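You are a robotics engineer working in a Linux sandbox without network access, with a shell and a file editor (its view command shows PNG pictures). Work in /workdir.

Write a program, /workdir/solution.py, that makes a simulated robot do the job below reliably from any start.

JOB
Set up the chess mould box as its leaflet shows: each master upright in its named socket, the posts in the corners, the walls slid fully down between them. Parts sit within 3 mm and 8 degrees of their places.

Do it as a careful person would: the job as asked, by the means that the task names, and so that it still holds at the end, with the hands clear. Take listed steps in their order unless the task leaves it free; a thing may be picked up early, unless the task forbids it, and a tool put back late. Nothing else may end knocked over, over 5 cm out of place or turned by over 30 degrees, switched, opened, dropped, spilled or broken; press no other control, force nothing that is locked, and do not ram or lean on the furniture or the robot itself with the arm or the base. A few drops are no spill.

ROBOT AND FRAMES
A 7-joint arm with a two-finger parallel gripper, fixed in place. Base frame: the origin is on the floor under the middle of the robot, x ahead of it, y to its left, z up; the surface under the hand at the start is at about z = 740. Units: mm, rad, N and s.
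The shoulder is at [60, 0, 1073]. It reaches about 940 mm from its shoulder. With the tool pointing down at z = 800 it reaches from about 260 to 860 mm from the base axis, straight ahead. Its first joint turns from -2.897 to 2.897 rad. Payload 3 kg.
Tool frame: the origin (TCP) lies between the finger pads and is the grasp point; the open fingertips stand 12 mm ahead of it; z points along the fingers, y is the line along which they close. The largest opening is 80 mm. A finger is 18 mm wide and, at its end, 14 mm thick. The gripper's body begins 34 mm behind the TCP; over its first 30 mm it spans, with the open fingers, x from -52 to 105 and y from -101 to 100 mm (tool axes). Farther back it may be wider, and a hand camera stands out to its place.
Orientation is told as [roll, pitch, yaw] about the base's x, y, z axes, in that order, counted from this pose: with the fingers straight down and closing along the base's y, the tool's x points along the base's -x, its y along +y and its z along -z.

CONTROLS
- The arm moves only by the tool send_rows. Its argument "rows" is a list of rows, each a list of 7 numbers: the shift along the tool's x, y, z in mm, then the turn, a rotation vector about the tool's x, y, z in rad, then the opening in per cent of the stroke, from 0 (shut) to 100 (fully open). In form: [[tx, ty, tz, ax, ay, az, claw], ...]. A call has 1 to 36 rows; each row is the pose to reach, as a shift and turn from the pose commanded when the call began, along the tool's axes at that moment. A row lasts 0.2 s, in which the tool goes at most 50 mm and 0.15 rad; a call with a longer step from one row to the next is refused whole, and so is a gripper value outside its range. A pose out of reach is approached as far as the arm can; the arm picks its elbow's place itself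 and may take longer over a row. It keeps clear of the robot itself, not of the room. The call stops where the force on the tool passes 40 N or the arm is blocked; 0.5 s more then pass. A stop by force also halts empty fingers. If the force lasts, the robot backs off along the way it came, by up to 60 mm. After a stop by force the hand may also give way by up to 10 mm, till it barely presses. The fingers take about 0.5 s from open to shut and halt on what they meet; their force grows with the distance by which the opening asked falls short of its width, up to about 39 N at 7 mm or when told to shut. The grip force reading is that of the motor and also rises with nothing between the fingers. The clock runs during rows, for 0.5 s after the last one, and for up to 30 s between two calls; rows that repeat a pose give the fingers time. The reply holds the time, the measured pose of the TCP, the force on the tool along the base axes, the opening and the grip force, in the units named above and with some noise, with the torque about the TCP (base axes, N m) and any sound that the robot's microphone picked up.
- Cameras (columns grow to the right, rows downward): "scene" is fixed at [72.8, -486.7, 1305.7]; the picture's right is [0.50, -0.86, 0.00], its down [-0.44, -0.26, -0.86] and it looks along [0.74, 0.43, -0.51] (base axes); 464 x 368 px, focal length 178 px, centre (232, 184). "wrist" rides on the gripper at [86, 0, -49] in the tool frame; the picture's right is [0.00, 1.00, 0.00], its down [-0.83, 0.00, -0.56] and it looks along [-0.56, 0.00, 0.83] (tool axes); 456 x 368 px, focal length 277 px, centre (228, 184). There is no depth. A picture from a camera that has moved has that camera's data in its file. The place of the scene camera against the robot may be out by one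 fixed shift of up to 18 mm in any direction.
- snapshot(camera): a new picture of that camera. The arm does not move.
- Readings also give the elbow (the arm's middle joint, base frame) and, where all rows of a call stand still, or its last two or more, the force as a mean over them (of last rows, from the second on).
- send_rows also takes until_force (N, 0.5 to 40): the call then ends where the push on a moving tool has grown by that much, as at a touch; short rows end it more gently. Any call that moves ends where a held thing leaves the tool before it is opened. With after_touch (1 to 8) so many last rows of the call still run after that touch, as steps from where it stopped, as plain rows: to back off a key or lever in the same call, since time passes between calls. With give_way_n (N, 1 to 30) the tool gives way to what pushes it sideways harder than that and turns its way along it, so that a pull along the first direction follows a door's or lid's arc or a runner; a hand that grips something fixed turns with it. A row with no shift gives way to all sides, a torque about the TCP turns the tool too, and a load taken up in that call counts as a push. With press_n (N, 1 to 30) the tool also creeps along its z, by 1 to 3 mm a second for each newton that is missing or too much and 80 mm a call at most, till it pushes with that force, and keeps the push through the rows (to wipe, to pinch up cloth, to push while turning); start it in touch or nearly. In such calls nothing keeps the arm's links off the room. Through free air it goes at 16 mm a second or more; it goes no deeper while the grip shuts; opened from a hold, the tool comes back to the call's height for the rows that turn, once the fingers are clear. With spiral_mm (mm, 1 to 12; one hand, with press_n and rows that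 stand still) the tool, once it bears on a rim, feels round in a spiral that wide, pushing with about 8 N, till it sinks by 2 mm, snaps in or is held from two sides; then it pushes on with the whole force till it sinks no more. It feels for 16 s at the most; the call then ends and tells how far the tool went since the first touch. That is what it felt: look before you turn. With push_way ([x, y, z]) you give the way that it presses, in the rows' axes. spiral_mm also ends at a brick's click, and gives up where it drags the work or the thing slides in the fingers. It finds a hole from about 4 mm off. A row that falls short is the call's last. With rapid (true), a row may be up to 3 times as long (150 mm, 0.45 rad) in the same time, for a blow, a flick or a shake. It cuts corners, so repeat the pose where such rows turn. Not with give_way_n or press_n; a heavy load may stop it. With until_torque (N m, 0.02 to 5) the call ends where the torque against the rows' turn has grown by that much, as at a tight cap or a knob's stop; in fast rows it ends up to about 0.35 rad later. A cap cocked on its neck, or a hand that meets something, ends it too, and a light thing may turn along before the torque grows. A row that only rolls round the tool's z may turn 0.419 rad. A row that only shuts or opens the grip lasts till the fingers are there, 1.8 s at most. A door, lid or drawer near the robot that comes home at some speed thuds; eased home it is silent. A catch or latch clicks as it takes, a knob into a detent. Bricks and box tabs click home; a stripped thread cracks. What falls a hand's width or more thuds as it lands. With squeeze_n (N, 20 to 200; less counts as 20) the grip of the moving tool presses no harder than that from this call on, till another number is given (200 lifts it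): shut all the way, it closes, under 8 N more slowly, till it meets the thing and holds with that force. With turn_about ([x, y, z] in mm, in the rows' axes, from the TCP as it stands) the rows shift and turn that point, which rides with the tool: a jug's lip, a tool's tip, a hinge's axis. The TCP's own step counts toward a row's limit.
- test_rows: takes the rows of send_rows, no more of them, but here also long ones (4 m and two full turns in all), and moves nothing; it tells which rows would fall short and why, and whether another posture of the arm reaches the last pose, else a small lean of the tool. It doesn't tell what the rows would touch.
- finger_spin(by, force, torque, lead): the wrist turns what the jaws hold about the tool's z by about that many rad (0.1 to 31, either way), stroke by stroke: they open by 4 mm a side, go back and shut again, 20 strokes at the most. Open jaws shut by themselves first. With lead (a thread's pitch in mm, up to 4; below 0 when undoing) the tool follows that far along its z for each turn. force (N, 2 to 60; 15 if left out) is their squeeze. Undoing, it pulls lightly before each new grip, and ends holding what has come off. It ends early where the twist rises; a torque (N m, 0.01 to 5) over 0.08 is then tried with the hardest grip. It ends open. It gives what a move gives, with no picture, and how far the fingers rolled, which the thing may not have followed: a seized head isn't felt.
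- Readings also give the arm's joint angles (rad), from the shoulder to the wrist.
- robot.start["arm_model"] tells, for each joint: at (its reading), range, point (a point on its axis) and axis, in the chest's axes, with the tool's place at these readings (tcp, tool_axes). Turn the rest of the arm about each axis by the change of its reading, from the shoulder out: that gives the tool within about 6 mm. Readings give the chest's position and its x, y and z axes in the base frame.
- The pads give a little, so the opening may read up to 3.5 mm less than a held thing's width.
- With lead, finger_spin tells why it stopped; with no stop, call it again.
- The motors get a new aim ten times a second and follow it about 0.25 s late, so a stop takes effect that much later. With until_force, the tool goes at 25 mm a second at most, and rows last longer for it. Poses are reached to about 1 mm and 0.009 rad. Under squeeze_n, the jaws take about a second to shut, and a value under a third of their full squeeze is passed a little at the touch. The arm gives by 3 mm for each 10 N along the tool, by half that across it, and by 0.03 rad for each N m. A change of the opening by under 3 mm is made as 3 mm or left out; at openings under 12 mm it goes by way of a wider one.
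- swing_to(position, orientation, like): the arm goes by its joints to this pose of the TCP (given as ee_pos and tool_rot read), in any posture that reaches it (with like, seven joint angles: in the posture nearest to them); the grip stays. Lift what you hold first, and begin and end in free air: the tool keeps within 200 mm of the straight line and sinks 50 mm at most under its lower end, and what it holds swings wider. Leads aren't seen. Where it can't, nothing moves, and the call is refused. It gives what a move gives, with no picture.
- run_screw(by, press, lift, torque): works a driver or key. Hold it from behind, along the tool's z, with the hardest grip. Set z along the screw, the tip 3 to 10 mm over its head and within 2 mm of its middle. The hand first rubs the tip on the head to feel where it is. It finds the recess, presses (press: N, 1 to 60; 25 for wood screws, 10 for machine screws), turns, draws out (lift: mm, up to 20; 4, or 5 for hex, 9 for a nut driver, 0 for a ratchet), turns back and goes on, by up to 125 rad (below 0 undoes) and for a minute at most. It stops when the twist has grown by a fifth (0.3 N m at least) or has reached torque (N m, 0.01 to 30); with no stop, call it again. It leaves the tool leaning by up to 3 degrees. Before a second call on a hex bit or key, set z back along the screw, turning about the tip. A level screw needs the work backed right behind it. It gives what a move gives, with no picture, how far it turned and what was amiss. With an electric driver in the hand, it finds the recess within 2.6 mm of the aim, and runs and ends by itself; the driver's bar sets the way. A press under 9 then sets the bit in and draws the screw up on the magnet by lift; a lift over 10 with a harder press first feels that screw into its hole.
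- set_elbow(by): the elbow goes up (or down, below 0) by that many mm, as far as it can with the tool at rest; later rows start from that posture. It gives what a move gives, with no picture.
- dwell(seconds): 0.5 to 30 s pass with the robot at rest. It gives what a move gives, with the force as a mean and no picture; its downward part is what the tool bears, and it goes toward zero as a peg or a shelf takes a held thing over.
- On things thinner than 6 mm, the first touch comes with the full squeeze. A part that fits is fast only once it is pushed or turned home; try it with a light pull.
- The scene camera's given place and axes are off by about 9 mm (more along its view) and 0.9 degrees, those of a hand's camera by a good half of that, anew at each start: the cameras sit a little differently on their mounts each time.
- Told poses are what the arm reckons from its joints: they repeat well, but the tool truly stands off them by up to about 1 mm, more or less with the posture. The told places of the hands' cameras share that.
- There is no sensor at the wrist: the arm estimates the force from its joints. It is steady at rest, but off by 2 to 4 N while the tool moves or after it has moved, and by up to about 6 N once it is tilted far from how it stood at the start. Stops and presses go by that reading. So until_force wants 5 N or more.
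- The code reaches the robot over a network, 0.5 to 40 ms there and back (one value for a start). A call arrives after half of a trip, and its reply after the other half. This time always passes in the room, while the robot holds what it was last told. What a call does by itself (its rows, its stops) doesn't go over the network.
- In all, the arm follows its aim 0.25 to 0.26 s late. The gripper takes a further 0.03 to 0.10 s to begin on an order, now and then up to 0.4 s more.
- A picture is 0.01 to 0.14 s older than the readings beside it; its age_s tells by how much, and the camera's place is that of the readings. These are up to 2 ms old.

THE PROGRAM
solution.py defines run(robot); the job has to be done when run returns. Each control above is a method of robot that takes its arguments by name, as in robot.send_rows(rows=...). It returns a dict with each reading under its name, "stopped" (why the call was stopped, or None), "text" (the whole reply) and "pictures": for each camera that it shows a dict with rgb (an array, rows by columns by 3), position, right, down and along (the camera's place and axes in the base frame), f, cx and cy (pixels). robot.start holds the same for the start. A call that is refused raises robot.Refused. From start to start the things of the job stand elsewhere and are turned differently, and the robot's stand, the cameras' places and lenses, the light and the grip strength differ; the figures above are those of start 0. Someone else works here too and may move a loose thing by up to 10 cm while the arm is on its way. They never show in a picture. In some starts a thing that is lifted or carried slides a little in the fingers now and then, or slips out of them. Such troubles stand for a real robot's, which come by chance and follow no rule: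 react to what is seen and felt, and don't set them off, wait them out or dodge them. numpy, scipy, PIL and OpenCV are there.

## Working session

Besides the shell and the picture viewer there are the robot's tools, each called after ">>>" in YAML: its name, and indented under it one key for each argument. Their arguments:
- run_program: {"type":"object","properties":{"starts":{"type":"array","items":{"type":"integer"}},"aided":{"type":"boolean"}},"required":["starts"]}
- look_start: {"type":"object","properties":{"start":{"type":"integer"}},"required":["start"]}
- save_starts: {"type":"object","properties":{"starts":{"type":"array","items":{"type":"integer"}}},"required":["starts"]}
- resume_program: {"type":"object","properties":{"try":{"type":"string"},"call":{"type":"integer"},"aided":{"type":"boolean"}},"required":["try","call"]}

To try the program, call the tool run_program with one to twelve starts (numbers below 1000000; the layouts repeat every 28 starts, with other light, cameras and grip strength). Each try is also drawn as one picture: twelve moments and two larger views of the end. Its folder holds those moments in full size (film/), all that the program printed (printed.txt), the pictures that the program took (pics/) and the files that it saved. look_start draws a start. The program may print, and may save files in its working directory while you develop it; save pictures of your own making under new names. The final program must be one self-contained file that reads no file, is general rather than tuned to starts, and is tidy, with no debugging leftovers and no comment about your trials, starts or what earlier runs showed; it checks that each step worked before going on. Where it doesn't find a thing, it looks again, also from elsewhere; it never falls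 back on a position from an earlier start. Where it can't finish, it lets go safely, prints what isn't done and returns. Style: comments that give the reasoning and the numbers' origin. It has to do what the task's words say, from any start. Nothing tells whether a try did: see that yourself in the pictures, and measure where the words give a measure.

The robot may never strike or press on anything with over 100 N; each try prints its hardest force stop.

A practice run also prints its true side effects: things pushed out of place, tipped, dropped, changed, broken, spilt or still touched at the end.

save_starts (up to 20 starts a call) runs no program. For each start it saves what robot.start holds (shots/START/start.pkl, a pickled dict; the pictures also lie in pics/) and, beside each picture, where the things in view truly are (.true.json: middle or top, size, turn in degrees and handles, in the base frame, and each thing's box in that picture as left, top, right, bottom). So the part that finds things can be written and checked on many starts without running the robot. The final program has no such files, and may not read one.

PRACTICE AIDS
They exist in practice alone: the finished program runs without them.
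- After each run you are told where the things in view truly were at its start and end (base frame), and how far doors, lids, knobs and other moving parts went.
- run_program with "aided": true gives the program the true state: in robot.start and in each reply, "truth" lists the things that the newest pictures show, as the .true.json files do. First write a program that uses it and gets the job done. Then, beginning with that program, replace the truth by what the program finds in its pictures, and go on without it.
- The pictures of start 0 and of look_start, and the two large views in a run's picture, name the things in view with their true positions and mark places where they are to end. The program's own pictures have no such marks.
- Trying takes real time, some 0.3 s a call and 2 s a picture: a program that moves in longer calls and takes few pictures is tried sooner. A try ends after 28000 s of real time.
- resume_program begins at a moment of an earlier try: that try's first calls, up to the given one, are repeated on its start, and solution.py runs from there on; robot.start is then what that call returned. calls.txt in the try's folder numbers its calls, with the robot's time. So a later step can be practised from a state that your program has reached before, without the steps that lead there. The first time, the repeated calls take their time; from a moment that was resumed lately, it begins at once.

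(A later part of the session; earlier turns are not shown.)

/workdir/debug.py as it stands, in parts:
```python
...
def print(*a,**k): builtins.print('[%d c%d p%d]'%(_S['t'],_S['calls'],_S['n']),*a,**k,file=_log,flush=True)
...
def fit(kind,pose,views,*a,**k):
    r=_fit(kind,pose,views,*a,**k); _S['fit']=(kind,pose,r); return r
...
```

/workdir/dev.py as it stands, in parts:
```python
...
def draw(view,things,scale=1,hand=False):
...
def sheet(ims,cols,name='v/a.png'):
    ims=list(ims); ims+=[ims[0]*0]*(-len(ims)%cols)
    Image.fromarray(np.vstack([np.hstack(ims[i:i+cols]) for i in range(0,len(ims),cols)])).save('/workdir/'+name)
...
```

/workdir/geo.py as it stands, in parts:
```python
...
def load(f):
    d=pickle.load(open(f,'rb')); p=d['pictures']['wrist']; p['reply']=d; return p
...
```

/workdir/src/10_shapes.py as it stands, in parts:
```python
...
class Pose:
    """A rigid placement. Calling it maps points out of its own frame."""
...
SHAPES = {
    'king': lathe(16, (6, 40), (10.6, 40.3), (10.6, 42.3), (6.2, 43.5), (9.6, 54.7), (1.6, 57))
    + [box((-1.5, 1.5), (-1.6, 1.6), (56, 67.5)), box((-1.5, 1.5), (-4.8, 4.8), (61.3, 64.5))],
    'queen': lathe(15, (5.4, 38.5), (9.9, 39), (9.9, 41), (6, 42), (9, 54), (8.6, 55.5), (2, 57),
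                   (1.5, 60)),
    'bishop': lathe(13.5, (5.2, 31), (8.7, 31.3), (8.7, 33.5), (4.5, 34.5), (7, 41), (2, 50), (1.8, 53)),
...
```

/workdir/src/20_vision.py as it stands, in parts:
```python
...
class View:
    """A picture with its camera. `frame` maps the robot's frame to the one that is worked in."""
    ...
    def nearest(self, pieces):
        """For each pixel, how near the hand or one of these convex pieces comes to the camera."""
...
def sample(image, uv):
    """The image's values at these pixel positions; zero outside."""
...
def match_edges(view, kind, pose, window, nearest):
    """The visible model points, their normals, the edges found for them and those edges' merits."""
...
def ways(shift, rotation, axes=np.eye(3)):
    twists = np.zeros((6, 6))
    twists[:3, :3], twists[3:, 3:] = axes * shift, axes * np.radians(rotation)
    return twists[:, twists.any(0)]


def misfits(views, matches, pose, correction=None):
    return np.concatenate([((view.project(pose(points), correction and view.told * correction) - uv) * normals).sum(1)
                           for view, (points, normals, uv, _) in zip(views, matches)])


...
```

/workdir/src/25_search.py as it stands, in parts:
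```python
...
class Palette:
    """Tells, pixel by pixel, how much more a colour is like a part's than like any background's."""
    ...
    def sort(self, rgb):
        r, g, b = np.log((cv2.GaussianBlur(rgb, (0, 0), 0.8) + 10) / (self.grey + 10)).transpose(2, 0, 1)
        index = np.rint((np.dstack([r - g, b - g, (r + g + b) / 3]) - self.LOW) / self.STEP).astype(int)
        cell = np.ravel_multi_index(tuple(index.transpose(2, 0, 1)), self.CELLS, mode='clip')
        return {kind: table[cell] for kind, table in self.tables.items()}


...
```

```bash
cd /workdir && cat src/40_plan.py src/50_kit.py
```

```text
# ---------------------------------------------------------------------------- planning

def skin(x, y, z, step=6.0):
    """Points on the faces of a box."""
    axes = [np.linspace(a, b, int(np.ceil((b - a) / step)) + 1) for a, b in (x, y, z)]
    grid = np.stack(np.meshgrid(*axes), -1).reshape(-1, 3)
    return grid[((grid == [x[0], y[0], z[0]]) | (grid == [x[1], y[1], z[1]])).any(1)]


# The hand in the tool's frame: its body, the box behind it, the camera and the wrist.
HAND = np.vstack([skin((-32, 32), (-101, 101), (-64, -34)), skin((-53, -32), (-20, 20), (-80, -38)),
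                  skin((70, 112), (-15, 15), (-70, -41)), skin((-55, 55), (-55, 55), (-260, -95), 14)])
SKINS = {kind: points[::3] if kind in SOCKETS else skin(*zip(points.min(0), points.max(0)))
         for kind, points in CORNERS.items()}


def hand_points(opening):
    finger = np.vstack([skin((-9, 9), (0, 14), (-9, 12), 4), skin((-11, 11), (14, 27), (-22, -20))])
    finger[:, 1] += opening / 2
    return np.vstack([HAND, finger, finger * [1, -1, 1]])


class Relief:
    """The height of everything that is known, widened by a safety margin."""
    CORNER, CELL, SIZE = np.array([-480.0, -640.0]), 2.0, (480, 640)

    def __init__(self, pieces, margin):
        x, y = self.CORNER[:, None, None] + self.CELL * np.indices(self.SIZE)
        height = np.maximum(ground(x, y), TABLE_Z + (x - LEAFLET_X) * 2.4).astype(np.float32)
        fittings = [box((-88, 88), (-114, 114), (CLEAT_Z,))]
        fittings += [box((-32, 32), (rack - 13, rack + 13), (CLEAT_Z,)) for rack in RACKS_Y]
        for piece in fittings + pieces:
            layer = np.full(self.SIZE, TABLE_Z, np.float32)
            cv2.fillConvexPoly(layer, cv2.convexHull(self.cells(piece)[:, ::-1].copy()), float(piece[:, 2].max()))
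            height = np.maximum(height, layer)
        size = 2 * int(round(margin / self.CELL)) + 1
        self.height = cv2.dilate(height, cv2.getStructuringElement(cv2.MORPH_ELLIPSE, (size, size)))

    def cells(self, points):
        return np.clip(np.rint((points[:, :2] - self.CORNER) / self.CELL), 0, np.array(self.SIZE) - 1).astype(np.int32)

    def clearance(self, points):
        return (points[:, 2] - self.height[tuple(self.cells(points).T)]).min()

    def floor(self, points):
        """On a grid twice as coarse: how high the origin of these points must be for all to be clear."""
        lowest = {}
        for cell, z in zip(map(tuple, np.rint(points[:, :2] / self.CELL).astype(int)), points[:, 2]):
            if z < 130:                                 # nothing on the board is that tall
                lowest[cell] = min(z, lowest.get(cell, z))
        padded = np.pad(self.height, 160, mode='edge')
        floor = np.full((self.SIZE[0] // 2, self.SIZE[1] // 2), -1e3, np.float32)
        for (i, j), z in lowest.items():
            np.maximum(floor, padded[160 + i::2, 160 + j::2][:floor.shape[0], :floor.shape[1]] - np.float32(z), out=floor)
        return floor

    def route(self, arm, points, start, goal):
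        """Tool poses that take the hand and its load from over the start to over the goal, on the lowest
        level that has a way, so that a part which slips out has not far to fall. Any turn is made on the spot."""
        count = int((abs(arm.yaw(goal) - arm.yaw(start)) + abs(goal.tilt - start.tilt)) / 8) + 1
        floors = [self.floor(points @ arm.between(start, goal, k / count).R.T) + 6 for k in range(count + 1)]
        number = np.arange(floors[0].size).reshape(floors[0].shape)
        ends = [tuple(self.cells(tool.p[None])[0] // 2) for tool in (start, goal)]

        def spread(free, cell):
            cost = 1 + 3 / np.maximum(ndimage.distance_transform_edt(free), 1)      # rather keep away from things
            links = []
            for step in ((0, 1), (1, 0), (1, 1), (1, -1)):
                both = free & np.roll(free, np.negative(step), (0, 1))
                both[-1] = both[:, 0] = both[:, -1] = False
                links.append((cost[both] * np.hypot(*step), number[both], number[both] + step[0] * number.shape[1] + step[1]))
            length, a, b = map(np.concatenate, zip(*links))
            return dijkstra(sparse.csr_matrix((length, (a, b)), (number.size,) * 2), False, number[cell], True)

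        def corners(free, before, cell):
            path = [cell]
            while before[path[-1]] >= 0:
                path.append(before[path[-1]])
            path, kept = np.array(np.unravel_index(path, number.shape)).T, [0]
            room = ndimage.distance_transform_edt(free)
            while kept[-1] < len(path) - 1:
                a = kept[-1]
                kept.append(next(b for b in range(len(path) - 1, a, -1) if b == a + 1
                                 or room[tuple(np.rint(np.linspace(path[a], path[b], 150)).astype(int).T)].min()
                                 >= min(2, room[tuple(path[a:b + 1].T)].min())))
            return [self.CORNER + 2 * self.CELL * path[k] for k in kept[:-1]]

        least = max(floors[0][ends[0]], floors[-1][ends[1]], goal.p[2])
        for level in least + np.array([0.1, 6, 12, 20, 30, 45, 60, 80, 100, 130]):
            frees = floors[0] <= level, floors[-1] <= level
            (out, back), (rest, onward) = spread(frees[0], ends[0]), spread(frees[1], ends[1])
            total = np.where(np.max(floors, 0).ravel() <= level, 1.01 * out + rest, np.inf)
            if np.isfinite(total.min()):
                first = [start.p[:2]] + corners(frees[0], back, total.argmin())[::-1]
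                second = corners(frees[1], onward, total.argmin()) + [goal.p[:2]]
                return [Pose([*xy, level], start.R) for xy in first] + [Pose([*xy, level], goal.R) for xy in second]
        raise Trouble('there is no free way')


# ---------------------------------------------------------------- keeping track of the kit

SAFE_Z = 112.0          # at this height the fingertips are 24 mm over the tallest thing, a seated post
FOUND = 0.6             # true fits score 0.65 to 0.95, the best fits to a wrong place about 0.5
ON_GROUND = ways([3, 3, 0], [0, 0, 12])
FREE = ways([3, 3, 2], [6, 6, 12])

# Every part's place on the base, in the leaflet's order. The far ones of a kind go in first.
STEPS = ([(kind, Pose([*xy, SOCKET_Z])) for kind, xy in SOCKETS.items()]
         + [('post', Pose([a * POST_X, b * POST_Y, HOLE_Z])) for a in (1, -1) for b in (-1, 1)]
         + [('long', Pose([a * POST_X, 0, 0], turn('z', 90))) for a in (1, -1)]
         + [('short', Pose([0, b * POST_Y, 0])) for b in (-1, 1)])


def equivalents(kind, pose):
    """The poses in which the part looks the same."""
    step = {'knight': 360, 'king': 180, 'long': 180, 'short': 180, 'post': 90}.get(kind, 15)
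    return [spun(pose, spin) for spin in range(0, 360, step)]


def stood_up(pose):
    """The pose turned about its foot by the least that makes it upright."""
    return Pose(pose.p, Rotation.align_vectors([UP], [pose.R[:, 2]])[0].as_matrix() @ pose.R)


class Part:
    def __init__(self, kind):
        self.kind, self.pose, self.last_seen = kind, None, None

    def at(self, pose):
        if self.kind in WALLS + ('post',) and pose.tilt > 100:      # these look the same upside down
            pose = pose * Pose(HEIGHT[self.kind] * UP, turn('x', 180))
        self.pose, self.last_seen = pose, pose([0, 0, HEIGHT[self.kind] / 2])


class Kit:
    """What is known of the board and its parts, and the looking that keeps it up to date."""

    def __init__(self, robot, arm):
        self.robot, self.arm, self.palette, self.base = robot, arm, None, Pose()
        self.parts = [Part(kind) for kind, _ in STEPS]

    def pieces(self, but=None):
        return [part.pose(piece) for part in self.parts if part.pose and part is not but for piece in SHAPES[part.kind]]

    def look(self):
        view = self.arm.look()
        if self.palette:
            view.looks_like = self.palette.sort(view.rgb)
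        return view

    def rise(self):
        """Takes the empty hand straight up to where it can travel."""
        tool = self.arm.tool
        lack = SAFE_Z - 12 - tool(hand_points(self.arm.opening))[:, 2].min()
        if lack > 1:
            self.arm.move(tool.shifted(lack * UP), 80)

    def travel(self, tool):
        self.rise()
        self.arm.move(tool)

    def stations(self, point, angles, distance):
        """Tool poses from which the camera is trained on the point, one for each (yaw, roll) that allows it."""
        relief, found = Relief([], 10), []
        for yaw, roll in angles:
            for stretch, lean in ((1, 0), (1, 12), (1.2, 12), (1.2, 22), (1.5, 25)):
                R = turn('z', yaw) @ turn('x', roll) @ down(0, lean)
                tool = Pose(point - R @ MOUNT([0, 0, distance * stretch]), R)
                hand = tool(hand_points(80))
                if self.arm.reaches(tool) and relief.clearance(hand) > 0 and hand[:, 2].min() > SAFE_Z - 14:
                    found.append(tool)
                    break
        return found

    def views_of(self, point, angles=((0, 0), (70, 0), (-70, 0)), distance=320):
        views = []
        for tool in self.stations(np.array(point, float), angles, distance):
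            self.travel(tool)
            views.append(self.look())
        return views

    def find_board(self):
        """Finds the board roughly with the scene camera, then exactly with the hand's, which this calibrates."""
        arm = self.arm
        arm.frame, arm.correction, self.base = Pose(), Pose(), Pose()
        for bearing in (None, 0, 50, -50):
            # The base's top is 25 mm over the table, and the task puts that at about 740 mm.
            guess = Pose([550, 0, 740 - TABLE_Z])
            if bearing is None:
                view = View(self.robot.snapshot(camera='scene')['pictures']['scene'])
            else:                                       # the hand's own camera, from high up
                arm.move(Pose(turn('z', bearing) @ [400, 0, 1200], down(bearing)))
                view = arm.look()
            score, board = match_plan(view, guess, range(-90, 91, 5), 700, 7, (160, 410))
            if score > 0.4:
                arm.frame = board.inv()
                if self.calibrate():
                    return
                arm.frame = Pose()
        raise Trouble('the mould base was not found')

    def calibrate(self):
        arm = self.arm
        for view in self.views_of([0, 0, 0], [(0, 0)], 420):
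            _, board = match_plan(view, Pose(), range(-8, 9, 2), 70, 4, (160, 250))
            arm.frame = board.inv() * arm.frame
        # Turning the hand shows the camera's sideways offset, rolling it the offset along the tool, and
        # plain shifts to the board's two ends show its twist.
        close = self.views_of([0, 0, 0], [(80, 0), (0, 25), (0, -25), (-80, 0)], 260)
        far = self.views_of([0, -200, 0], [(0, 0)], 330) + self.views_of([0, 200, 0], [(0, 0)], 330)
        result = calibrate(close, close + far, Pose())
        if result:
            base, arm.correction = result
            self.palette = self.palette or Palette(close[0], base)
            arm.frame = base.inv() * arm.frame
        return bool(result)

    def check_base(self, view, but=None):
        """Refits the base, which has some play in its cleats. Tells whether it is still there."""
        base, share = fit('base', self.base, [view], ways([1, 1, 0], [0, 0, 0.2]), (5, 3, 2), self.pieces(but) + (
            [] if but is None else [but.pose(piece) for piece in SHAPES[but.kind]]), np.zeros(3))
        if share > 0.4:
            self.base = base
        return share > 0.4

    def sees(self, part, views):
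        """How many of the views show most of the part, were it where it is thought to be."""
        points, others = part.pose(SKINS[part.kind]), self.pieces(part)
        return sum(np.mean(sample(view.nearest(others), view.project(points)) > view.depth(points).clip(1)) > 0.6
                   for view in views)

    def refit(self, part, views, twists=None):
        """Fits a part near its known pose. Tells whether it is there."""
        if twists is None:
            twists = FREE if part.pose.tilt > 5 or part.kind in WALLS else ON_GROUND
        pose, share = fit(part.kind, part.pose, views, twists, (6, 4, 2, 2), self.pieces(part))
        if share > FOUND:
            part.at(pose)
        return share > FOUND

    def settle(self, part, pose, views):
        """Fits a likely pose closely: on its foot if it is about upright, and freely otherwise."""
        others = self.pieces(part)
        pose, share = fit_with_spin(part.kind, pose, views, FREE, others)
        if pose.tilt < 9 and part.kind not in WALLS:
            seats = [goal.p[2] for kind, goal in STEPS if kind == part.kind and np.linalg.norm((goal.p - pose.p)[:2]) < 2.5]
            foot = stood_up(Pose([*pose.p[:2], min(seats + [ground(*pose.p[:2])])], pose.R))
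            standing = fit_with_spin(part.kind, foot, views, ON_GROUND, others)
            if standing[1] > share - 0.06:
                return standing
        return pose, share

    def seek(self, part, views, around, radius):
        """Searches the pictures for a part whose place is not known."""
        best = None, FOUND
        for upright in (True, False):
            for pose in search(part.kind, views, self.pieces(part), around, radius, upright):
                pose, share = fit(part.kind, pose, views, FREE, (5, 3), self.pieces(part))
                if share > 0.7 * best[1]:
                    best = max(best, self.settle(part, pose, views), key=lambda result: result[1])
            if best[1] > 0.72:
                break
        if best[0]:
            part.at(best[0])

    def survey(self, around, kinds=SHAPES):
        """Looks at a place from three sides, checks the parts known there and searches it for missing ones."""
        views = self.views_of([*around[:2], 10])
        for part in self.parts:
            if part.pose and self.sees(part, views) > 1 and not self.refit(part, views):
                part.pose = None
        for kind in ('queen', 'bishop', 'rook', 'knight', 'king', 'pawn', 'post', 'short', 'long'):
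            for part in self.parts:
                if part.kind == kind and kind in kinds and not part.pose:
                    self.seek(part, views, around, 170)
                    if not part.pose:
                        break
        return views

    def take_stock(self):
        """The first look at all parts: the walls in the racks, the others wherever they stand."""
        views = self.views_of([0, np.mean(RACKS_Y), 15], [(-70, 0), (0, 0)], 330)
        for y in RACKS_Y:
            fits = [(*fit(kind, Pose([0, y, BOARD_Z]), views, ways([4, 1, 0], [3, 0, 1]), (9, 6, 3, 2)), kind) for kind in WALLS]
            pose, share, kind = max(fits, key=lambda result: result[1])
            for part in [part for part in self.parts if part.kind == kind and not part.pose][:share > FOUND]:
                part.at(pose)
        views = self.survey([0, 235], list(SOCKETS) + ['post'])
        for part in self.parts:                         # with all known, those that overlap come apart
            if part.pose and part.kind in ('post', 'knight'):
                part.at(self.settle(part, part.pose, views)[0])
        self.find_missing()

    def find_missing(self):
        """Looks for lost parts where they were last seen, then all over the board and round it."""
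        places = [part.last_seen for part in self.parts if not part.pose and part.last_seen is not None]
        places += [(x, y) for x in (20, -170) for y in (0, 230, -230, 420, -420)]
        for place in places:
            if not all(part.pose for part in self.parts):
                self.survey(place)

    def recover(self, around):
        """After a mishap: is the board where it was, and where is everything now?"""
        views = self.views_of([0, 0, 0], [(0, 0)])
        if not self.check_base(views[0]) or np.linalg.norm(self.base.p) > 3:
            self.find_board()
        self.survey(around)
        self.find_missing()

    def placed(self, kind, goal):
        """The part that is in this place, if any."""
        for part in self.parts:
            if part.kind == kind and part.pose and np.linalg.norm(part.pose.p - self.base(goal.p)) < 2.8:
                if min(angle(part.pose.R, same.R) for same in equivalents(kind, goal)) < 8 or (
                        part.pose.tilt < 5 and kind in SOCKETS and kind != 'knight'):
                    return part
        return None
```

```bash
cd /workdir && cat src/60_job.py debug.py dev.py
```

```text
# ---------------------------------------------------------------------------- handling

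# How high over its foot each part is taken, and its width there. The masters are taken where the
# pads bridge collar and head, the knight by the flats of its head.
GRIP_HEIGHT = {'queen': 47, 'king': 48, 'bishop': 36, 'knight': 38, 'pawn': 35, 'rook': 39, 'post': 64}
WIDTH = {'queen': 19, 'king': 20, 'bishop': 16.5, 'knight': 10, 'pawn': 14.5, 'rook': 20.5, 'post': 20,
         'long': 5, 'short': 5}
# For walls: lean, offset toward the camera, and height. A lean gives the reach for the far racks.
WALL_GRIPS = ((0, 0, 56), (10, 0, 62), (15, 5, 66), (20, 10, 68), (22, 20, 68), (26, 20, 68))


def grips(part):
    """Tool poses in which the part can be taken, the best first."""
    kind, pose = part.kind, part.pose
    if kind in WALLS and pose.tilt < 35:
        pose = stood_up(pose) if pose.tilt < 8 else pose
        for lean, offset, height in WALL_GRIPS:
            for side in equivalents(kind, pose):
                # 47 mm from the wall's end, the camera sees that end's whole height.
                yield side * Pose([47 - offset - CORNERS[kind][:, 0].max(), 0, height], down(0, lean))
    elif pose.tilt < 35:
        spins = {'post': range(0, 360, 90), 'knight': (90, 270)}.get(kind, np.arange(0, 360, 15) - heading(pose.R[:, 0]))
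        for lean in (0, 12, 22):
            tools = [spun(pose, spin) * Pose(GRIP_HEIGHT[kind] * UP, down(0, lean)) for spin in spins]
            yield from sorted(tools, key=lambda tool: angle(tool.R, down()))


def squared(kind, hold):
    """The part's pose in the tool's frame once the flat pads have centred it and lined it up."""
    across = np.array([0.0, 1.0, 0.0])
    if kind in SOCKETS and kind != 'knight':
        normal = unit(across - (across @ hold.R[:, 2]) * hold.R[:, 2])
    else:
        normal = max(np.hstack([hold.R, -hold.R]).T, key=lambda axis: axis @ across)
    hold = Pose(R=Rotation.align_vectors([across], [normal])[0].as_matrix()) * hold
    return hold.shifted(-hold([0, 0, HEIGHT[kind] / 2])[1] * across)


class Job:
    def __init__(self, robot):
        self.arm = Arm(robot)
        self.kit = Kit(robot, self.arm)
        self.part = self.hold = None            # the part in the fingers, and its pose in the tool's frame
        self.sure = True                        # whether it is still held as it was taken

    def allows(self, relief, tool, opening):
        return self.arm.reaches(tool) and relief.clearance(tool(hand_points(opening))) > 0

    def destination(self, kind, goal, hold, relief):
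        """The way of putting the part in its place that suits the hand best; None if there is none."""
        options = [(target, target * hold.inv()) for target in equivalents(kind, goal)]
        options = [(angle(tool.R, down(-90 * (kind == 'long'))), target) for target, tool in options
                   if tool.tilt > 150 and self.allows(relief, tool, WIDTH[kind] + 8)]
        return min(options, key=lambda option: option[0])[1] if options else None

    def choose_grip(self, part, goal):
        """A grip and an opening: one that can take the part all the way, or else any."""
        relief, second = Relief(self.kit.pieces(part), 2), None
        for room in (22, 10):
            for tool in grips(part):
                if self.allows(relief, tool, WIDTH[part.kind] + room):
                    second = second or (tool, WIDTH[part.kind] + room)
                    if self.destination(part.kind, goal, tool.inv() * part.pose, relief):
                        return tool, WIDTH[part.kind] + room
        return second

    def pick(self, part, goal):
        arm, kit = self.arm, self.kit
        for _ in range(3):                      # look from above, until that changes nothing
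            grip = self.choose_grip(part, goal)
            if not grip:
                raise Trouble(f'there is no way to grip the {part.kind}')
            tool, opening = grip
            above = tool.shifted((SAFE_Z - 12 - tool(hand_points(opening))[:, 2].min()) * UP)
            if np.linalg.norm(above.p - arm.tool.p) < 4 and angle(above.R, arm.tool.R) < 8 and arm.claw == opening:
                break
            kit.rise()
            arm.claw = opening
            kit.travel(above)
            if not kit.refit(part, [kit.look()], self.single_view_ways(part)):
                part.pose = None
                raise Trouble(f'the {part.kind} is not where it was')
        arm.move(above)
        arm.ease(tool)
        before, view = part.pose, kit.look()
        if not kit.refit(part, [view], self.single_view_ways(part)) or np.linalg.norm(part.pose.p - before.p) > 4:
            part.pose = None
            raise Trouble(f'the {part.kind} is not between the fingers')
        if part.kind == 'king':
            part.at(spin_of_cross(part.pose, view))
        self.part, self.hold, self.sure = part, squared(part.kind, view.tool.inv() * part.pose), True
        arm.grip(0)
        if abs(arm.opening - WIDTH[part.kind]) > 3:
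            self.let_go()
            raise Trouble(f'the grip on the {part.kind} is {arm.opening} mm wide')

    @staticmethod
    def single_view_ways(part):
        """One picture gives no depth, so the part is kept on the ground."""
        return ways([2, 2, 0], [3 * (part.kind in WALLS), 0, 3], part.pose.R if part.pose.tilt < 35 else np.eye(3))

    def check_hold(self):
        """Looks at the held part. Gives the picture if it sits as before; otherwise finds its new pose."""
        part, view = self.part, self.kit.look()
        if self.arm.opening < 2:
            raise Dropped('the fingers are empty')
        others, expected = self.kit.pieces(part), view.tool * self.hold
        pose, share = fit(part.kind, expected, [view], ways([1, 0.4, 1], [0.3, 1, 0.3], view.tool.R), (8, 4, 2, 2), others, view.tool.p)
        foot = CORNERS[part.kind][CORNERS[part.kind][:, 2] < 1]
        moved = np.linalg.norm(pose(foot) - expected(foot), axis=1).max()
        part.at(expected)
        if share > 0.5 and moved < 2:
            return view
        twists = ways([3, 0.4, 3], [0.3, 4, 0.3], view.tool.R)
        pose, share = best_fit(part.kind, [pose] + search_in_hand(part.kind, expected, view, others), [view], twists, others)
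        print(f'the {part.kind} has moved in the fingers')
        self.hold, self.sure = view.tool.inv() * pose, False
        part.at(pose)
        return None

    def carry(self, target):
        """Takes the part to just over this pose, looking at it on the way. Gives the last picture,
        or None if the part has moved in the fingers."""
        arm = self.arm
        points = np.vstack([hand_points(arm.opening), self.hold(SKINS[self.part.kind])])
        view, unseen = None, np.inf
        route = Relief(self.kit.pieces(self.part), 6).route(arm, points, arm.tool, target * self.hold.inv())
        for corner in route:
            start, length = arm.tool, np.linalg.norm(corner.p - arm.tool.p)
            if length < 2 and angle(start.R, corner.R) < 1 and corner is not route[-1]:
                continue
            legs = int(length / 70) + 1
            for leg in range(legs):
                arm.ease(arm.between(start, corner, (leg + 1) / legs))
                unseen += length / legs + angle(start.R, corner.R)
                if unseen > 35 or corner is route[-1]:
                    view, unseen = self.check_hold(), 0
                    if not view:
                        return None
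        return view

    def lower(self, tool, beyond):
        """Goes down to this pose and a little beyond, until the part bears. Gives the height that was left."""
        self.arm.move(tool.shifted(-beyond * UP), 15, guard=7)
        return self.arm.frame(self.arm.measured.p)[2] - tool.p[2]

    def let_go(self):
        part, self.part = self.part, None
        part.at(self.arm.tool * self.hold)
        self.arm.grip(min(max(self.arm.opening, WIDTH[part.kind]) + 8, 80))
        return part

    def seat(self, target):
        """Puts a master into its socket or a post into its hole."""
        arm, kit = self.arm, self.kit
        view = self.carry(Pose([*target.p[:2], 6], target.R))
        if not view:
            return
        if not kit.check_base(view, self.part):
            raise Trouble('the base is not where it was')
        tool = kit.base * target * self.hold.inv()
        arm.ease(tool.shifted((3 - target.p[2]) * UP))
        if self.lower(tool, 3) > 2.5:           # it stands on the rim
            arm.send([arm.tool] * 30, press_n=10, spiral_mm=3)
            if arm.tool.p[2] - tool.p[2] > 2.5:
                self.sure = False
                raise Trouble(f'the {self.part.kind} does not go in')
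        self.finish(target)

    def finish(self, target):
        """Lets go, backs off and looks whether the part stays in its place."""
        part = self.let_go()
        part.at(self.kit.base * target)
        self.kit.rise()
        view = self.kit.look()
        if not self.kit.refit(part, [view], self.single_view_ways(part)) or not self.kit.placed(part.kind, target):
            part.pose = None
            raise Trouble(f'the {part.kind} is not in its place')

    def slide_in(self, slot):
        """Raises a wall outside its two posts, brings it over them and slides it down their slots."""
        arm, kit, half = self.arm, self.kit, CORNERS[self.part.kind][:, 0].max()
        out = unit(slot.p * [1, 1, 0])
        if not self.carry(slot.shifted(36 * out + 3 * UP)):
            return
        # Leaning in by 6 degrees, a wall that slips here comes to rest against the posts.
        leaning = Rotation.from_rotvec(np.radians(6) * np.cross(out, UP)).as_matrix() @ slot.R
        for height in (5, 45, POST_TOP_Z + 6):
            away = 15.5 + (POST_TOP_Z - height) * np.tan(np.radians(6))
            arm.ease(Pose(slot.p + away * out + height * UP, leaning) * self.hold.inv())
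            if not self.check_hold():
                return
        near = np.sign((self.hold.R.T @ [1, 0, 0])[0])          # the end that the camera sees

        def entering(along, depth, raised):
            """The tool with the wall's near corner this deep in its slot and the far one raised."""
            corner = np.array([near * half, 0, 0])
            wall = Pose().nudged([near * along, 0, POST_TOP_Z - depth, 0, near * raised / (2 * half), 0], corner)
            return kit.base * slot * wall * self.hold.inv()

        arm.ease(entering(-2, -3, 8))
        view = self.check_hold()
        if not view:
            return
        if not kit.check_base(view, self.part):
            raise Trouble('the base is not where it was')
        for along, depth, raised in ((-2, -3, 8), (-2, 4, 8), (1.5, 4, 8), (1.5, 5, 0), (0, 6, 0)):
            arm.ease(entering(along, depth, raised), 15)
        if not self.check_hold():
            return
        arm.move(entering(0, POST_TOP_Z - 5, 0), 25, guard=9)
        if self.lower(entering(0, POST_TOP_Z, 0), 3) > 2.5:
            self.sure = False
            raise Trouble('the wall does not go down')
        self.finish(slot)

    def free_spot(self, R, hold):
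        """The nearest bare place on the board where the held part can rest in this attitude."""
        kind = self.part.kind
        relief, body = Relief(self.kit.pieces(self.part), 14), SKINS[kind] @ R.T
        rest = Pose([0, 0, BOARD_Z - body[:, 2].min()], R)
        hand = (rest * hold.inv())(hand_points(WIDTH[kind] + 8))
        i, j = np.nonzero(relief.floor(np.vstack([rest(SKINS[kind]), hand])) <= 0.1)
        places = np.c_[relief.CORNER + 2 * relief.CELL * np.c_[i, j], 0 * i]
        low, high = np.array([BOARD_X, BOARD_Y]).T + [[8], [-8]]
        places = places[((places[:, :2] + body.min(0)[:2] > low) & (places[:, :2] + body.max(0)[:2] < high)).all(1)]
        for place in places[np.argsort(np.linalg.norm(places - self.part.pose.p, axis=1))][::3]:
            if self.arm.reaches(rest.shifted(place) * hold.inv()):
                return rest.shifted(place)
        return None

    def set_down(self, goal):
        """Stands the part on the board so that it can be gripped anew."""
        upright = stood_up(self.part.pose)
        attitudes = [spun(upright, spin).R for spin in (0, 30, -30, 60, -60, 90, -90, 135, -135, 180)]
        if self.part.kind == 'knight':
            attitudes.sort(key=lambda R: angle(R, goal.R))
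        spot = next(filter(None, (self.free_spot(R, self.hold) for R in attitudes)), None)
        if not spot:
            raise Trouble('there is no room to put the part down')
        if self.carry(spot.shifted(6 * UP)):
            tool = spot * self.hold.inv()
            self.lower(tool, min(15, tool(hand_points(20))[:, 2].min() - BOARD_Z - 1))
            part = self.let_go()
            part.at(spot)
            self.kit.rise()
            self.kit.survey(spot.p)

    def deliver(self, goal):
        """Brings the held part to its place or, failing that, puts it down again."""
        for _ in range(8):
            if not self.part:
                return
            kind = self.part.kind
            target = self.sure and self.destination(kind, goal, self.hold, Relief(self.kit.pieces(self.part), 2))
            try:
                if not target:
                    self.set_down(goal)
                elif kind in WALLS:
                    self.slide_in(target)
                else:
                    self.seat(target)
            except Trouble as trouble:
                if isinstance(trouble, Dropped) or not self.part:
                    raise
                print(f'{trouble}; putting the {kind} down')
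                self.sure = False
                self.check_hold()
        if self.part:
            raise Trouble('the part could not be put down in a good place')

    def abandon(self):
        """Frees the hand after a mishap, lowering first whatever it may still hold."""
        if self.part:
            if self.arm.opening > 2:
                self.lower(self.arm.tool, self.arm.tool(hand_points(20))[:, 2].min() - BOARD_Z)
            part = self.let_go()
            part.pose = None
        self.kit.rise()

    def open_steps(self):
        return [(kind, goal) for kind, goal in STEPS if not self.kit.placed(kind, goal)]

    def advance(self):
        """Works on the first step that is not done."""
        kind, goal = self.open_steps()[0]
        in_place = [self.kit.placed(*step) for step in STEPS]
        loose = [part for part in self.kit.parts if part.kind == kind and part.pose and part not in in_place]
        if not loose:
            raise Trouble(f'the {kind} is missing')
        loose.sort(key=lambda part: np.linalg.norm(part.pose.p))
        part = next((part for part in loose if self.choose_grip(part, goal)), loose[0])
        self.pick(part, goal)
        self.deliver(goal)

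    def work(self):
        self.kit.find_board()
        self.kit.take_stock()
        for _ in range(40):
            try:
                if not self.open_steps():
                    self.kit.survey([0, 0])
                    if not self.open_steps():
                        return
                self.advance()
            except Trouble as trouble:
                print(f'{trouble}; looking again')
                where = self.arm.tool.p
                self.abandon()
                self.kit.recover(where)


def run(robot):
    job = Job(robot)
    try:
        job.work()
    except (Trouble, robot.Refused) as trouble:
        print(f'giving up: {trouble}')
        job.abandon()
    job.kit.rise()
    left = [kind for kind, _ in job.open_steps()]
    print('not done: ' + ', '.join(left) if left else 'the mould box is set up')


# ---- practice harness (never part of the final program)
import builtins, pickle, time, traceback, os
_log=open('log.txt','w'); _S={'n':0,'calls':0,'truth':None,'t':0}
def print(*a,**k): builtins.print('[%d c%d p%d]'%(_S['t'],_S['calls'],_S['n']),*a,**k,file=_log,flush=True)
np.set_printoptions(suppress=True,precision=1,linewidth=170)
class _Robot:
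    def __init__(s,r): s.r=r; s.start=r.start; s.Refused=r.Refused
    def __getattr__(s,name):
        def call(**k):
            l=getattr(s.r,name)(**k); _S['calls']+=1; _S['t']=l.get('time_s',_S['t'])
            if name=='snapshot': _S['n']+=1; _S['truth']=l.get('truth'); _S['pic']=l['pictures']
            else:
                _S['last']=l
                if l.get('stopped'): print('      stop:',l['stopped'][:75],l['contact_force'],l['opening'])
            return l
        return call
def _fmt(p): return '%s y%.1f t%.1f'%(p.p,heading(p.R[:,0]),p.tilt) if p else 'None'
def _true(kind,pose):
    if not _S['truth']: return ''
    arm=_S['job'].arm; c=pose([0,0,HEIGHT[kind]/2]); T=[t for t in _S['truth'] if kind in t['name']]
    if not T: return ' (unlisted)'
    t=min(T,key=lambda t:np.linalg.norm(arm.frame(t['centre'])-c))
    return ' (true-est %s y%d t%s)'%(arm.frame(t['centre'])-c,(t['yaw']+heading(arm.frame.R[:,0])+(0 if kind in WALLS else 90)-heading(pose.R[:,0])+180)%360-180,t['tilt'])
_look=Kit.look
def look(self):
    v=_look(self); j=_S['job']; P=lambda p:p and (p.p,p.R)
    pickle.dump(dict(pic=_S['pic']['wrist'],frame=P(self.arm.frame),corr=P(self.arm.correction),opening=self.arm.opening,grey=self.palette and self.palette.grey,base=P(self.base),
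        parts=[(p.kind,P(p.pose)) for p in self.parts],held=j.part and self.parts.index(j.part),hold=P(j.hold),truth=_S['truth'],aim=P(self.arm.tool),calls=_S['calls']),open('p%03d.pkl'%_S['n'],'wb'))
    return v
Kit.look=look
_fit=fit
def fit(kind,pose,views,*a,**k):
    r=_fit(kind,pose,views,*a,**k); _S['fit']=(kind,pose,r); return r
def _wrap(cls,name,before=None,after=None):
    f=getattr(cls,name)
    def g(self,*a,**k):
        if before: before(self,*a,**k)
        r=f(self,*a,**k)
        if after: after(self,r,*a,**k)
        return r
    setattr(cls,name,g)
def _lastfit():
    k,p0,(p,q)=_S['fit']; return 'q%.2f d%s'%(q,p.p-p0.p)
_wrap(Job,'pick',lambda s,p,g:print('PICK',p.kind,_fmt(p.pose)),lambda s,r,p,g:print('   gripped',s.arm.opening,'yaw %.0f tilt %.0f'%(s.arm.yaw(s.arm.tool),180-s.arm.tool.tilt),_lastfit(),_true(p.kind,p.pose)))
_wrap(Job,'check_hold',None,lambda s,r:print('   hold',bool(r),_lastfit(),'at',s.part.pose.p.round(),_true(s.part.kind,s.part.pose)))
_wrap(Job,'lower',None,lambda s,r,*a:print('   lower left %.1f'%r))
_wrap(Job,'finish',None,lambda s,r,t:print('   DONE',_S['fit'][0],_lastfit(),_true(_S['fit'][0],_S['fit'][2][0])))
_wrap(Job,'set_down',lambda s,g:print('SETDOWN',_fmt(s.part.pose)))
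_wrap(Kit,'check_base',None,lambda s,r,*a:print('   base',_lastfit(),_fmt(s.base)))
_wrap(Kit,'calibrate',None,lambda s,r:print('calibrated',r,_fmt(s.arm.frame.inv()),s.arm.correction.p))
_wrap(Kit,'seek',None,lambda s,r,p,*a:print('   seek',p.kind,_fmt(p.pose),_true(p.kind,p.pose) if p.pose else ''))
_wrap(Kit,'survey',lambda s,a,*k:print('SURVEY',np.round(a)))
_init=Job.__init__
def init(self,robot): _init(self,robot); _S['job']=self
Job.__init__=init
_run=run
def run(robot):
    t=time.time()
    try: _run(_Robot(robot))
    except Exception: print(traceback.format_exc()); raise
    print('real %.0f s, cpu %.0f s'%(time.time()-t,time.process_time()))
    for p in _S['job'].kit.parts: print('END',p.kind,_fmt(p.pose))
import glob,pickle,time,json,sys
for _f in sorted(glob.glob('/workdir/src/[1-8]*.py')): exec(compile(open(_f).read(),_f,'exec'))
from PIL import Image
np.set_printoptions(suppress=True,precision=2,linewidth=170)
STARTS=[1,4,7,13,14,20,24,26]
def ld(s,n): return pickle.load(open(f'/workdir/runs/012_start{s}/{n}.pkl','rb'))
def true_frame(s):
    T=json.load(open(glob.glob(f'/workdir/shots/{s%28}/**/*scene.true.json',recursive=True)[0]))['things']
    ws=[t for t in T if 'wall' in t['name']]; psi=ws[0]['yaw']; O=np.mean([t['centre'] for t in ws],0)+turn('z',psi)@[0,242.5,0]; O[2]=765
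    B=Pose(O,turn('z',psi))
    return B,[(next(k for k in SHAPES if k in t['name']),B.inv()*Pose([*t['centre'][:2],749],turn('z',t['yaw']))) for t in T if any(k in t['name'] for k in SHAPES)]
def draw(view,things,scale=1,hand=False):
    im=cv2.resize(view.rgb.astype(np.uint8),None,fx=scale,fy=scale,interpolation=cv2.INTER_CUBIC)
    for k,p in things:
        X=(base_marks(view,p) if k=='base' else outline(view,k,p,3/scale*2))[0]
        for u in (view.project(p(X))+.5)*scale-.5:
            if abs(u).max()<5000: cv2.circle(im,tuple(np.rint(u).astype(int).tolist()),0,(255,0,255),-1)
    if hand:
        for h in view.hand: cv2.polylines(im,[cv2.convexHull(np.rint((view.project(h)+.5)*scale-.5).astype(np.int32))],True,(0,255,255))
    return im[::-1,::-1]
def sheet(ims,cols,name='v/a.png'):
    ims=list(ims); ims+=[ims[0]*0]*(-len(ims)%cols)
    Image.fromarray(np.vstack([np.hstack(ims[i:i+cols]) for i in range(0,len(ims),cols)])).save('/workdir/'+name)
def setup(s):
    B,things=true_frame(s); b,c=[Pose(*p) for p in pickle.load(open('/workdir/cal.pkl','rb'))[s]]; F=(B*b).inv()
    def V(n):
        v=View(ld(s,n)['pictures']['wrist'],F,c,80 if n[0] in 'cmw' and len(n)==2 else 30 if n[:4] in('long','shor') else 44)
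        if 'Palette' in globals() and n!='c2': v.looks_like=pal.sort(v.rgb)
        return v
    if 'Palette' in globals(): pal=Palette(V('c2'),Pose())
    return V,things
def mask(v,pieces):
    m=np.zeros(v.rgb.shape[:2],np.uint8)
    for p in pieces:
        if v.depth(p).min()>5: cv2.fillConvexPoly(m,cv2.convexHull(np.rint(v.project(p)).astype(np.int32)),1)
    return m
```

```bash
cd /workdir && cat >> dev.py <<'EOF'
def rp(run,n):
    """replay picture n of a run: view, kit-like parts list, dict"""
    d=pickle.load(open(glob.glob(f'/workdir/runs/{run}*/p{n:03d}.pkl')[0],'rb'))
    v=View(d['pic'],Pose(*d['frame']),Pose(*d['corr']),d['opening'])
    if d['grey'] is not None:
        key=tuple(d['grey'])
        if key not in _pals:
            fake=View(d['pic']); fake.rgb=np.ones_like(fake.rgb)*d['grey']; fake.project=lambda p:np.zeros((len(p),2))+50
            _pals[key]=Palette(fake,Pose())
        v.looks_like=_pals[key].sort(v.rgb)
    parts=[(k,p and Pose(*p)) for k,p in d['parts']]
    return v,parts,d
_pals={}
def pcs(parts,but=None): return [p(x) for i,(k,p) in enumerate(parts) if p and i!=but for x in SHAPES[k]]
EOF
grep -v "hold\|seek" runs/013_start14/log.txt | head -70
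cat > t1.py <<'EOF'
from dev import *
ims=[]
for n in (63,69):
    v,parts,d=rp('013',n)
    ims.append(draw(v,[(k,p) for k,p in parts if p],2,True))
sheet(ims,2)
EOF
python3 t1.py
```

```text
[25 c15 p8] calibrated True [ 659.8 -135.3  765. ] y-0.1 t0.0 [3.8 3.7 0.5]
[31 c19 p10] SURVEY [  0 235]
[43 c25 p13] PICK queen [ -9.4 147.2 -16. ] y-94.7 t0.0
[61 c31 p15]    gripped 18.9 yaw 0 tilt 0 q0.72 d[-0.8 -0.1  0. ]  (true-est [0.9 0.5 0.1] y121 t0)
[75 c40 p19]    base q0.66 d[-0.2  0.1  0. ] [-0.2  0.1  0. ] y0.1 t0.0
[78 c42 p19]    lower left 0.0
[81 c45 p20]    DONE queen q0.78 d[ 0.8 -0.4  0. ]  (true-est [0.6 0.6 0. ] y121 t0)
[81 c45 p20] PICK king [  1.8 277.3 -16. ] y9.6 t0.0
[91 c51 p22]    gripped 19.6 yaw 0 tilt 0 q0.73 d[-0.2 -0.   0. ]  (true-est [ 0.6  0.1 -0.6] y135 t0)
[112 c65 p29]    base q0.98 d[-0.2  0.2  0. ] [-0.4  0.4  0. ] y0.1 t0.0
[115 c67 p29]       stop: stopped in row 6: the force on the tool changed by as much as was asked; th [-0.6, 0.7, 1.4] 19.6
[115 c67 p29]    lower left 0.1
[119 c70 p30]    DONE king q0.85 d[ 1.  0. -0.]  (true-est [ 0.6 -0.  -0.7] y137 t0)
[119 c70 p30] PICK bishop [ -0.2 225.4 -16. ] y177.2 t0.0
[128 c76 p32]    gripped 16.6 yaw -0 tilt 0 q0.78 d[-0.2  0.2  0. ]  (true-est [ 0.4  0.1 -0.4] y-178 t0)
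[143 c85 p36]    base q0.90 d[ 0.1 -0.2  0. ] [-0.3  0.1  0. ] y0.1 t0.0
[146 c87 p36]    lower left -0.2
[149 c90 p37]    DONE bishop q0.85 d[ 1.2 -0.  -0. ]  (true-est [ 0.3  0.2 -0.4] y-177 t0)
[149 c90 p37] PICK knight [-75.1 290.3 -16. ] y0.0 t0.0
[166 c99 p40]    gripped 10.0 yaw 89 tilt 0 q0.69 d[ 0.2 -0.2  0. ]  (true-est [-0.2  0.4  0.1] y1 t0)
[189 c114 p47]    base q0.91 d[ 0.3 -0.4  0. ] [ 0.  -0.2  0. ] y0.0 t0.0
[192 c116 p47]    lower left -0.1
[195 c119 p48]    DONE knight q0.86 d[0.7 1.1 0. ]  (true-est [ 0.6 -0.6  0. ] y0 t0)
[195 c119 p48] PICK pawn [-75.1 160.1 -16. ] y80.0 t0.0
[206 c125 p50]    gripped 14.4 yaw 0 tilt 0 q0.80 d[-0.6  0.1  0. ]  (true-est [ 0.3  0.1 -0.5] y-80 t0)
[220 c134 p54]    base q0.92 d[-0.5  0.2  0. ] [-0.4 -0.1  0. ] y0.1 t0.0
[223 c136 p54]    lower left 0.1
[226 c139 p55]    DONE pawn q0.85 d[ 2. -0.  0.]  (true-est [-0.3  0.4 -0.6] y-79 t0)
[226 c139 p55] PICK rook [-75.2 225.  -16. ] y-172.7 t0.0
[235 c145 p57]    gripped 20.0 yaw 0 tilt 0 q0.71 d[-0.5 -0.3  0. ]  (true-est [ 0.5  0.5 -0.1] y173 t0)
[249 c154 p61]    base q0.92 d[-0.  -0.1  0. ] [-0.5 -0.1  0. ] y-0.0 t0.0
[252 c156 p61]    lower left -0.0
[255 c159 p62]    DONE rook q0.69 d[ 1.6  0.2 -0. ]  (true-est [-1.   0.2 -0.2] y172 t0)
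[255 c159 p62] PICK post [ 84.8 150.3 -16. ] y89.6 t0.0
[259 c161 p63] the post is not where it was; looking again
[262 c163 p64]    base q0.90 d[0.1 0.  0. ] [-0.3 -0.1  0. ] y-0.0 t0.0
[262 c163 p64] SURVEY [ 85. 150. 112.]
[273 c169 p67] PICK post [ 84.8 150.5 -16. ] y-88.9 t0.0
[283 c174 p69] the post is not where it was; looking again
[286 c176 p70]    base q0.90 d[0.2 0.1 0. ] [-0.2 -0.1  0. ] y-0.0 t0.0
[286 c176 p70] SURVEY [ 85. 151. 112.]
[297 c182 p73] PICK post [ 84.7 150.5 -16. ] y-179.6 t0.0
[306 c187 p75] the post is not where it was; looking again
[310 c189 p76]    base q0.89 d[0.1 0.2 0. ] [-0.1  0.2  0. ] y-0.0 t0.0
[310 c189 p76] SURVEY [ 85. 151. 112.]
[320 c195 p79] PICK post [ 84.6 150.4 -16. ] y0.4 t0.0
[330 c200 p81] the post is not where it was; looking again
[333 c202 p82]    base q0.91 d[-0.4  0.1  0. ] [-0.6  0.3  0. ] y-0.0 t0.0
[333 c202 p82] SURVEY [ 85. 151. 112.]
[344 c208 p85] PICK post [ 84.6 150.6 -16. ] y-89.9 t0.0
[353 c213 p87] the post is not where it was; looking again
[357 c215 p88]    base q0.90 d[0.5 0.2 0. ] [-0.1  0.5  0. ] y-0.0 t0.0
[357 c215 p88] SURVEY [ 85. 151. 112.]
[367 c221 p91] PICK post [ 84.7 151.1 -16. ] y-89.3 t0.0
[377 c226 p93] the post is not where it was; looking again
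[380 c228 p94]    base q0.90 d[0.3 0.1 0. ] [0.1 0.6 0. ] y-0.1 t0.0
[380 c228 p94] SURVEY [ 85. 151. 112.]
[391 c234 p97] PICK post [ 84.8 150.6 -16. ] y0.2 t0.0
[400 c239 p99] the post is not where it was; looking again
[404 c241 p100]    base q0.90 d[ 0.1 -0.1  0. ] [0.3 0.5 0. ] y-0.1 t0.0
[404 c241 p100] SURVEY [ 85. 151. 112.]
[414 c247 p103] PICK post [ 84.7 150.7 -16. ] y-179.7 t0.0
[423 c252 p105] the post is not where it was; looking again
[427 c254 p106]    base q0.90 d[0.4 0.2 0. ] [0.7 0.7 0. ] y-0.1 t0.0
[427 c254 p106] SURVEY [ 85. 151. 112.]
[437 c260 p109] PICK post [ 84.9 150.8 -16. ] y0.3 t0.0
[446 c265 p111] the post is not where it was; looking again
[450 c267 p112]    base q0.90 d[-0.1 -0.1  0. ] [0.6 0.6 0. ] y-0.1 t0.0
[450 c267 p112] SURVEY [ 85. 151. 112.]
[460 c273 p115] PICK post [ 84.9 150.5 -16. ] y-90.1 t0.0
```

View /workdir/v/a.png

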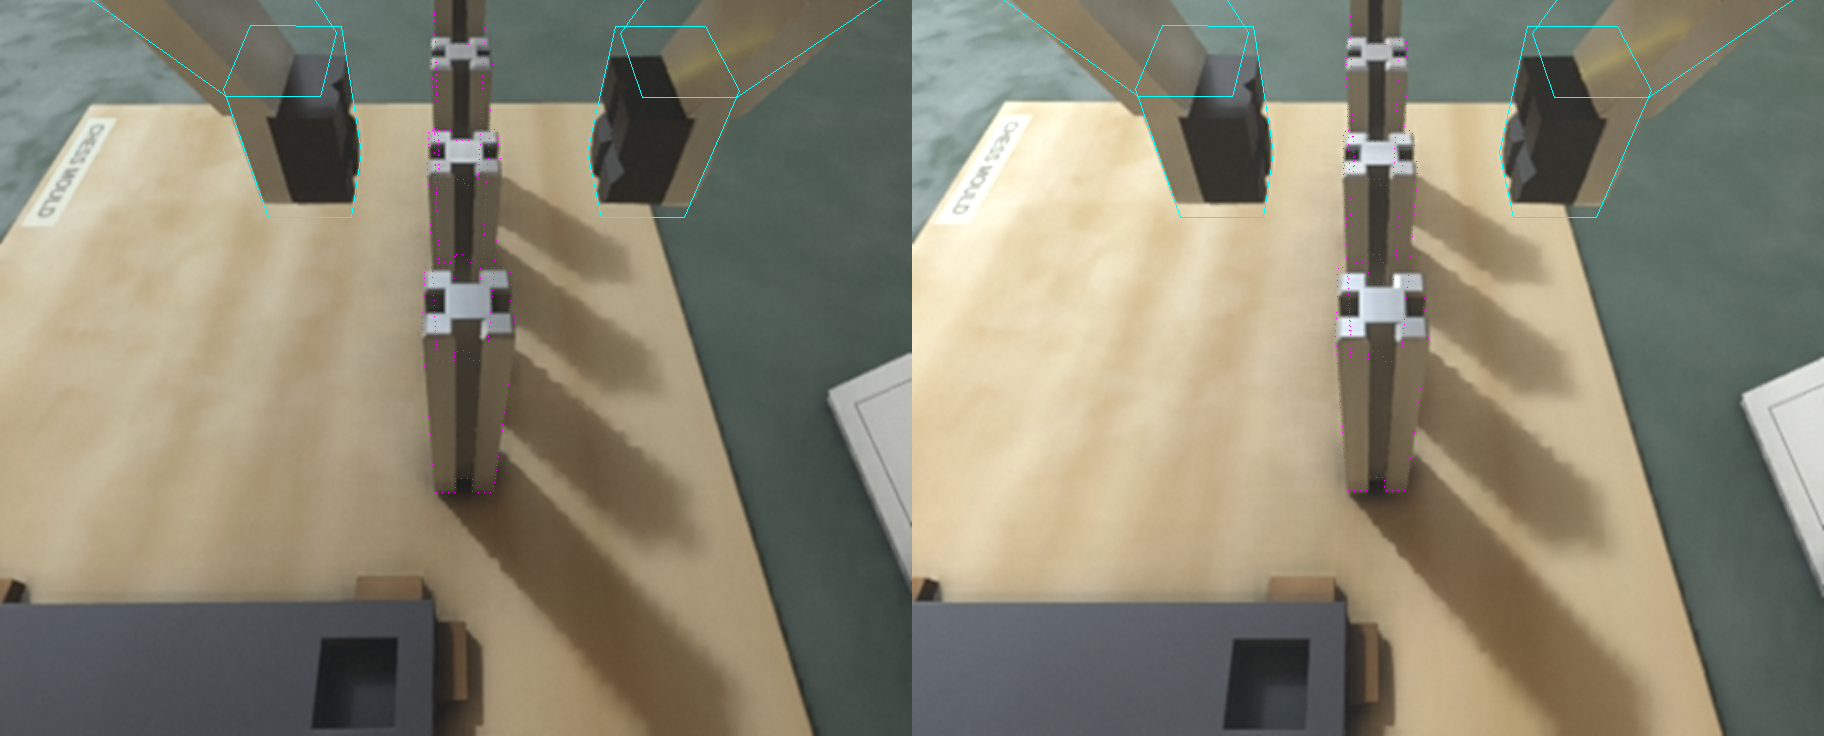

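```bash
cd /workdir && cat > t1.py <<'EOF'
from dev import *
ims=[]
for n in (63,69):
    v,parts,d=rp('013',n)
    i=min((i for i,(k,p) in enumerate(parts) if k=='post'),key=lambda i:np.linalg.norm(parts[i][1].p))
    pose,sh=fit('post',parts[i][1],[v],ways([2,2,0],[0,0,3]),(6,4,2,2),pcs(parts,i))
    m=match_edges(v,'post',pose,2,v.nearest(pcs(parts,i)))
    r=misfits([v],[m],pose)
    print(sh,pose.p,np.mean(np.exp(-r**2/3)),np.mean(np.minimum(m[3]/.4,1)),sample(v.looks_like['post'],m[2]-2.5*m[1]).mean())
    ims+= [draw(v,[('post',pose)],2)]
    ims+= [cv2.resize((v.looks_like['post'][::-1,::-1,None]*[255,255,255]).astype(np.uint8),None,fx=2,fy=2)]
    g=d['grey']
    for (x,y) in ((440,400),(490,400),(465,400),(440,470),(560,560),(465,300)):
        c=v.rgb[::-1,::-1][y//2,x//2]; r_,g_,b_=np.log((c+10)/(g+10)); print(c,np.array([r_-g_,b_-g_,(r_+g_+b_)/3]))
sheet(ims,2)
EOF
python3 t1.py
```

```text
0.30208018297118294 [ 84.86 150.26 -16.  ] 0.8648722622711598 0.4845966 0.33180666
[101.  90.  70.] [ 0.16 -0.29  0.13]
[96. 86. 67.] [ 0.15 -0.28  0.09]
[59. 54. 44.] [ 0.13 -0.23 -0.31]
[101.  88.  67.] [ 0.18 -0.3   0.11]
[98. 81. 58.] [ 0.22 -0.35  0.03]
[161. 170. 180.] [ 0.   -0.01  0.76]
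0.22857463684999374 [ 84.94 150.49 -16.  ] 0.8477364888957807 0.4533643 0.24484289
[120. 106.  83.] [ 0.17 -0.28  0.28]
[116. 102.  80.] [ 0.17 -0.28  0.25]
[75. 68. 56.] [ 0.14 -0.23 -0.11]
[123. 108.  83.] [ 0.17 -0.3   0.29]
[117.  96.  70.] [ 0.23 -0.34  0.19]
[192. 203. 214.] [-0.   -0.01  0.92]
```

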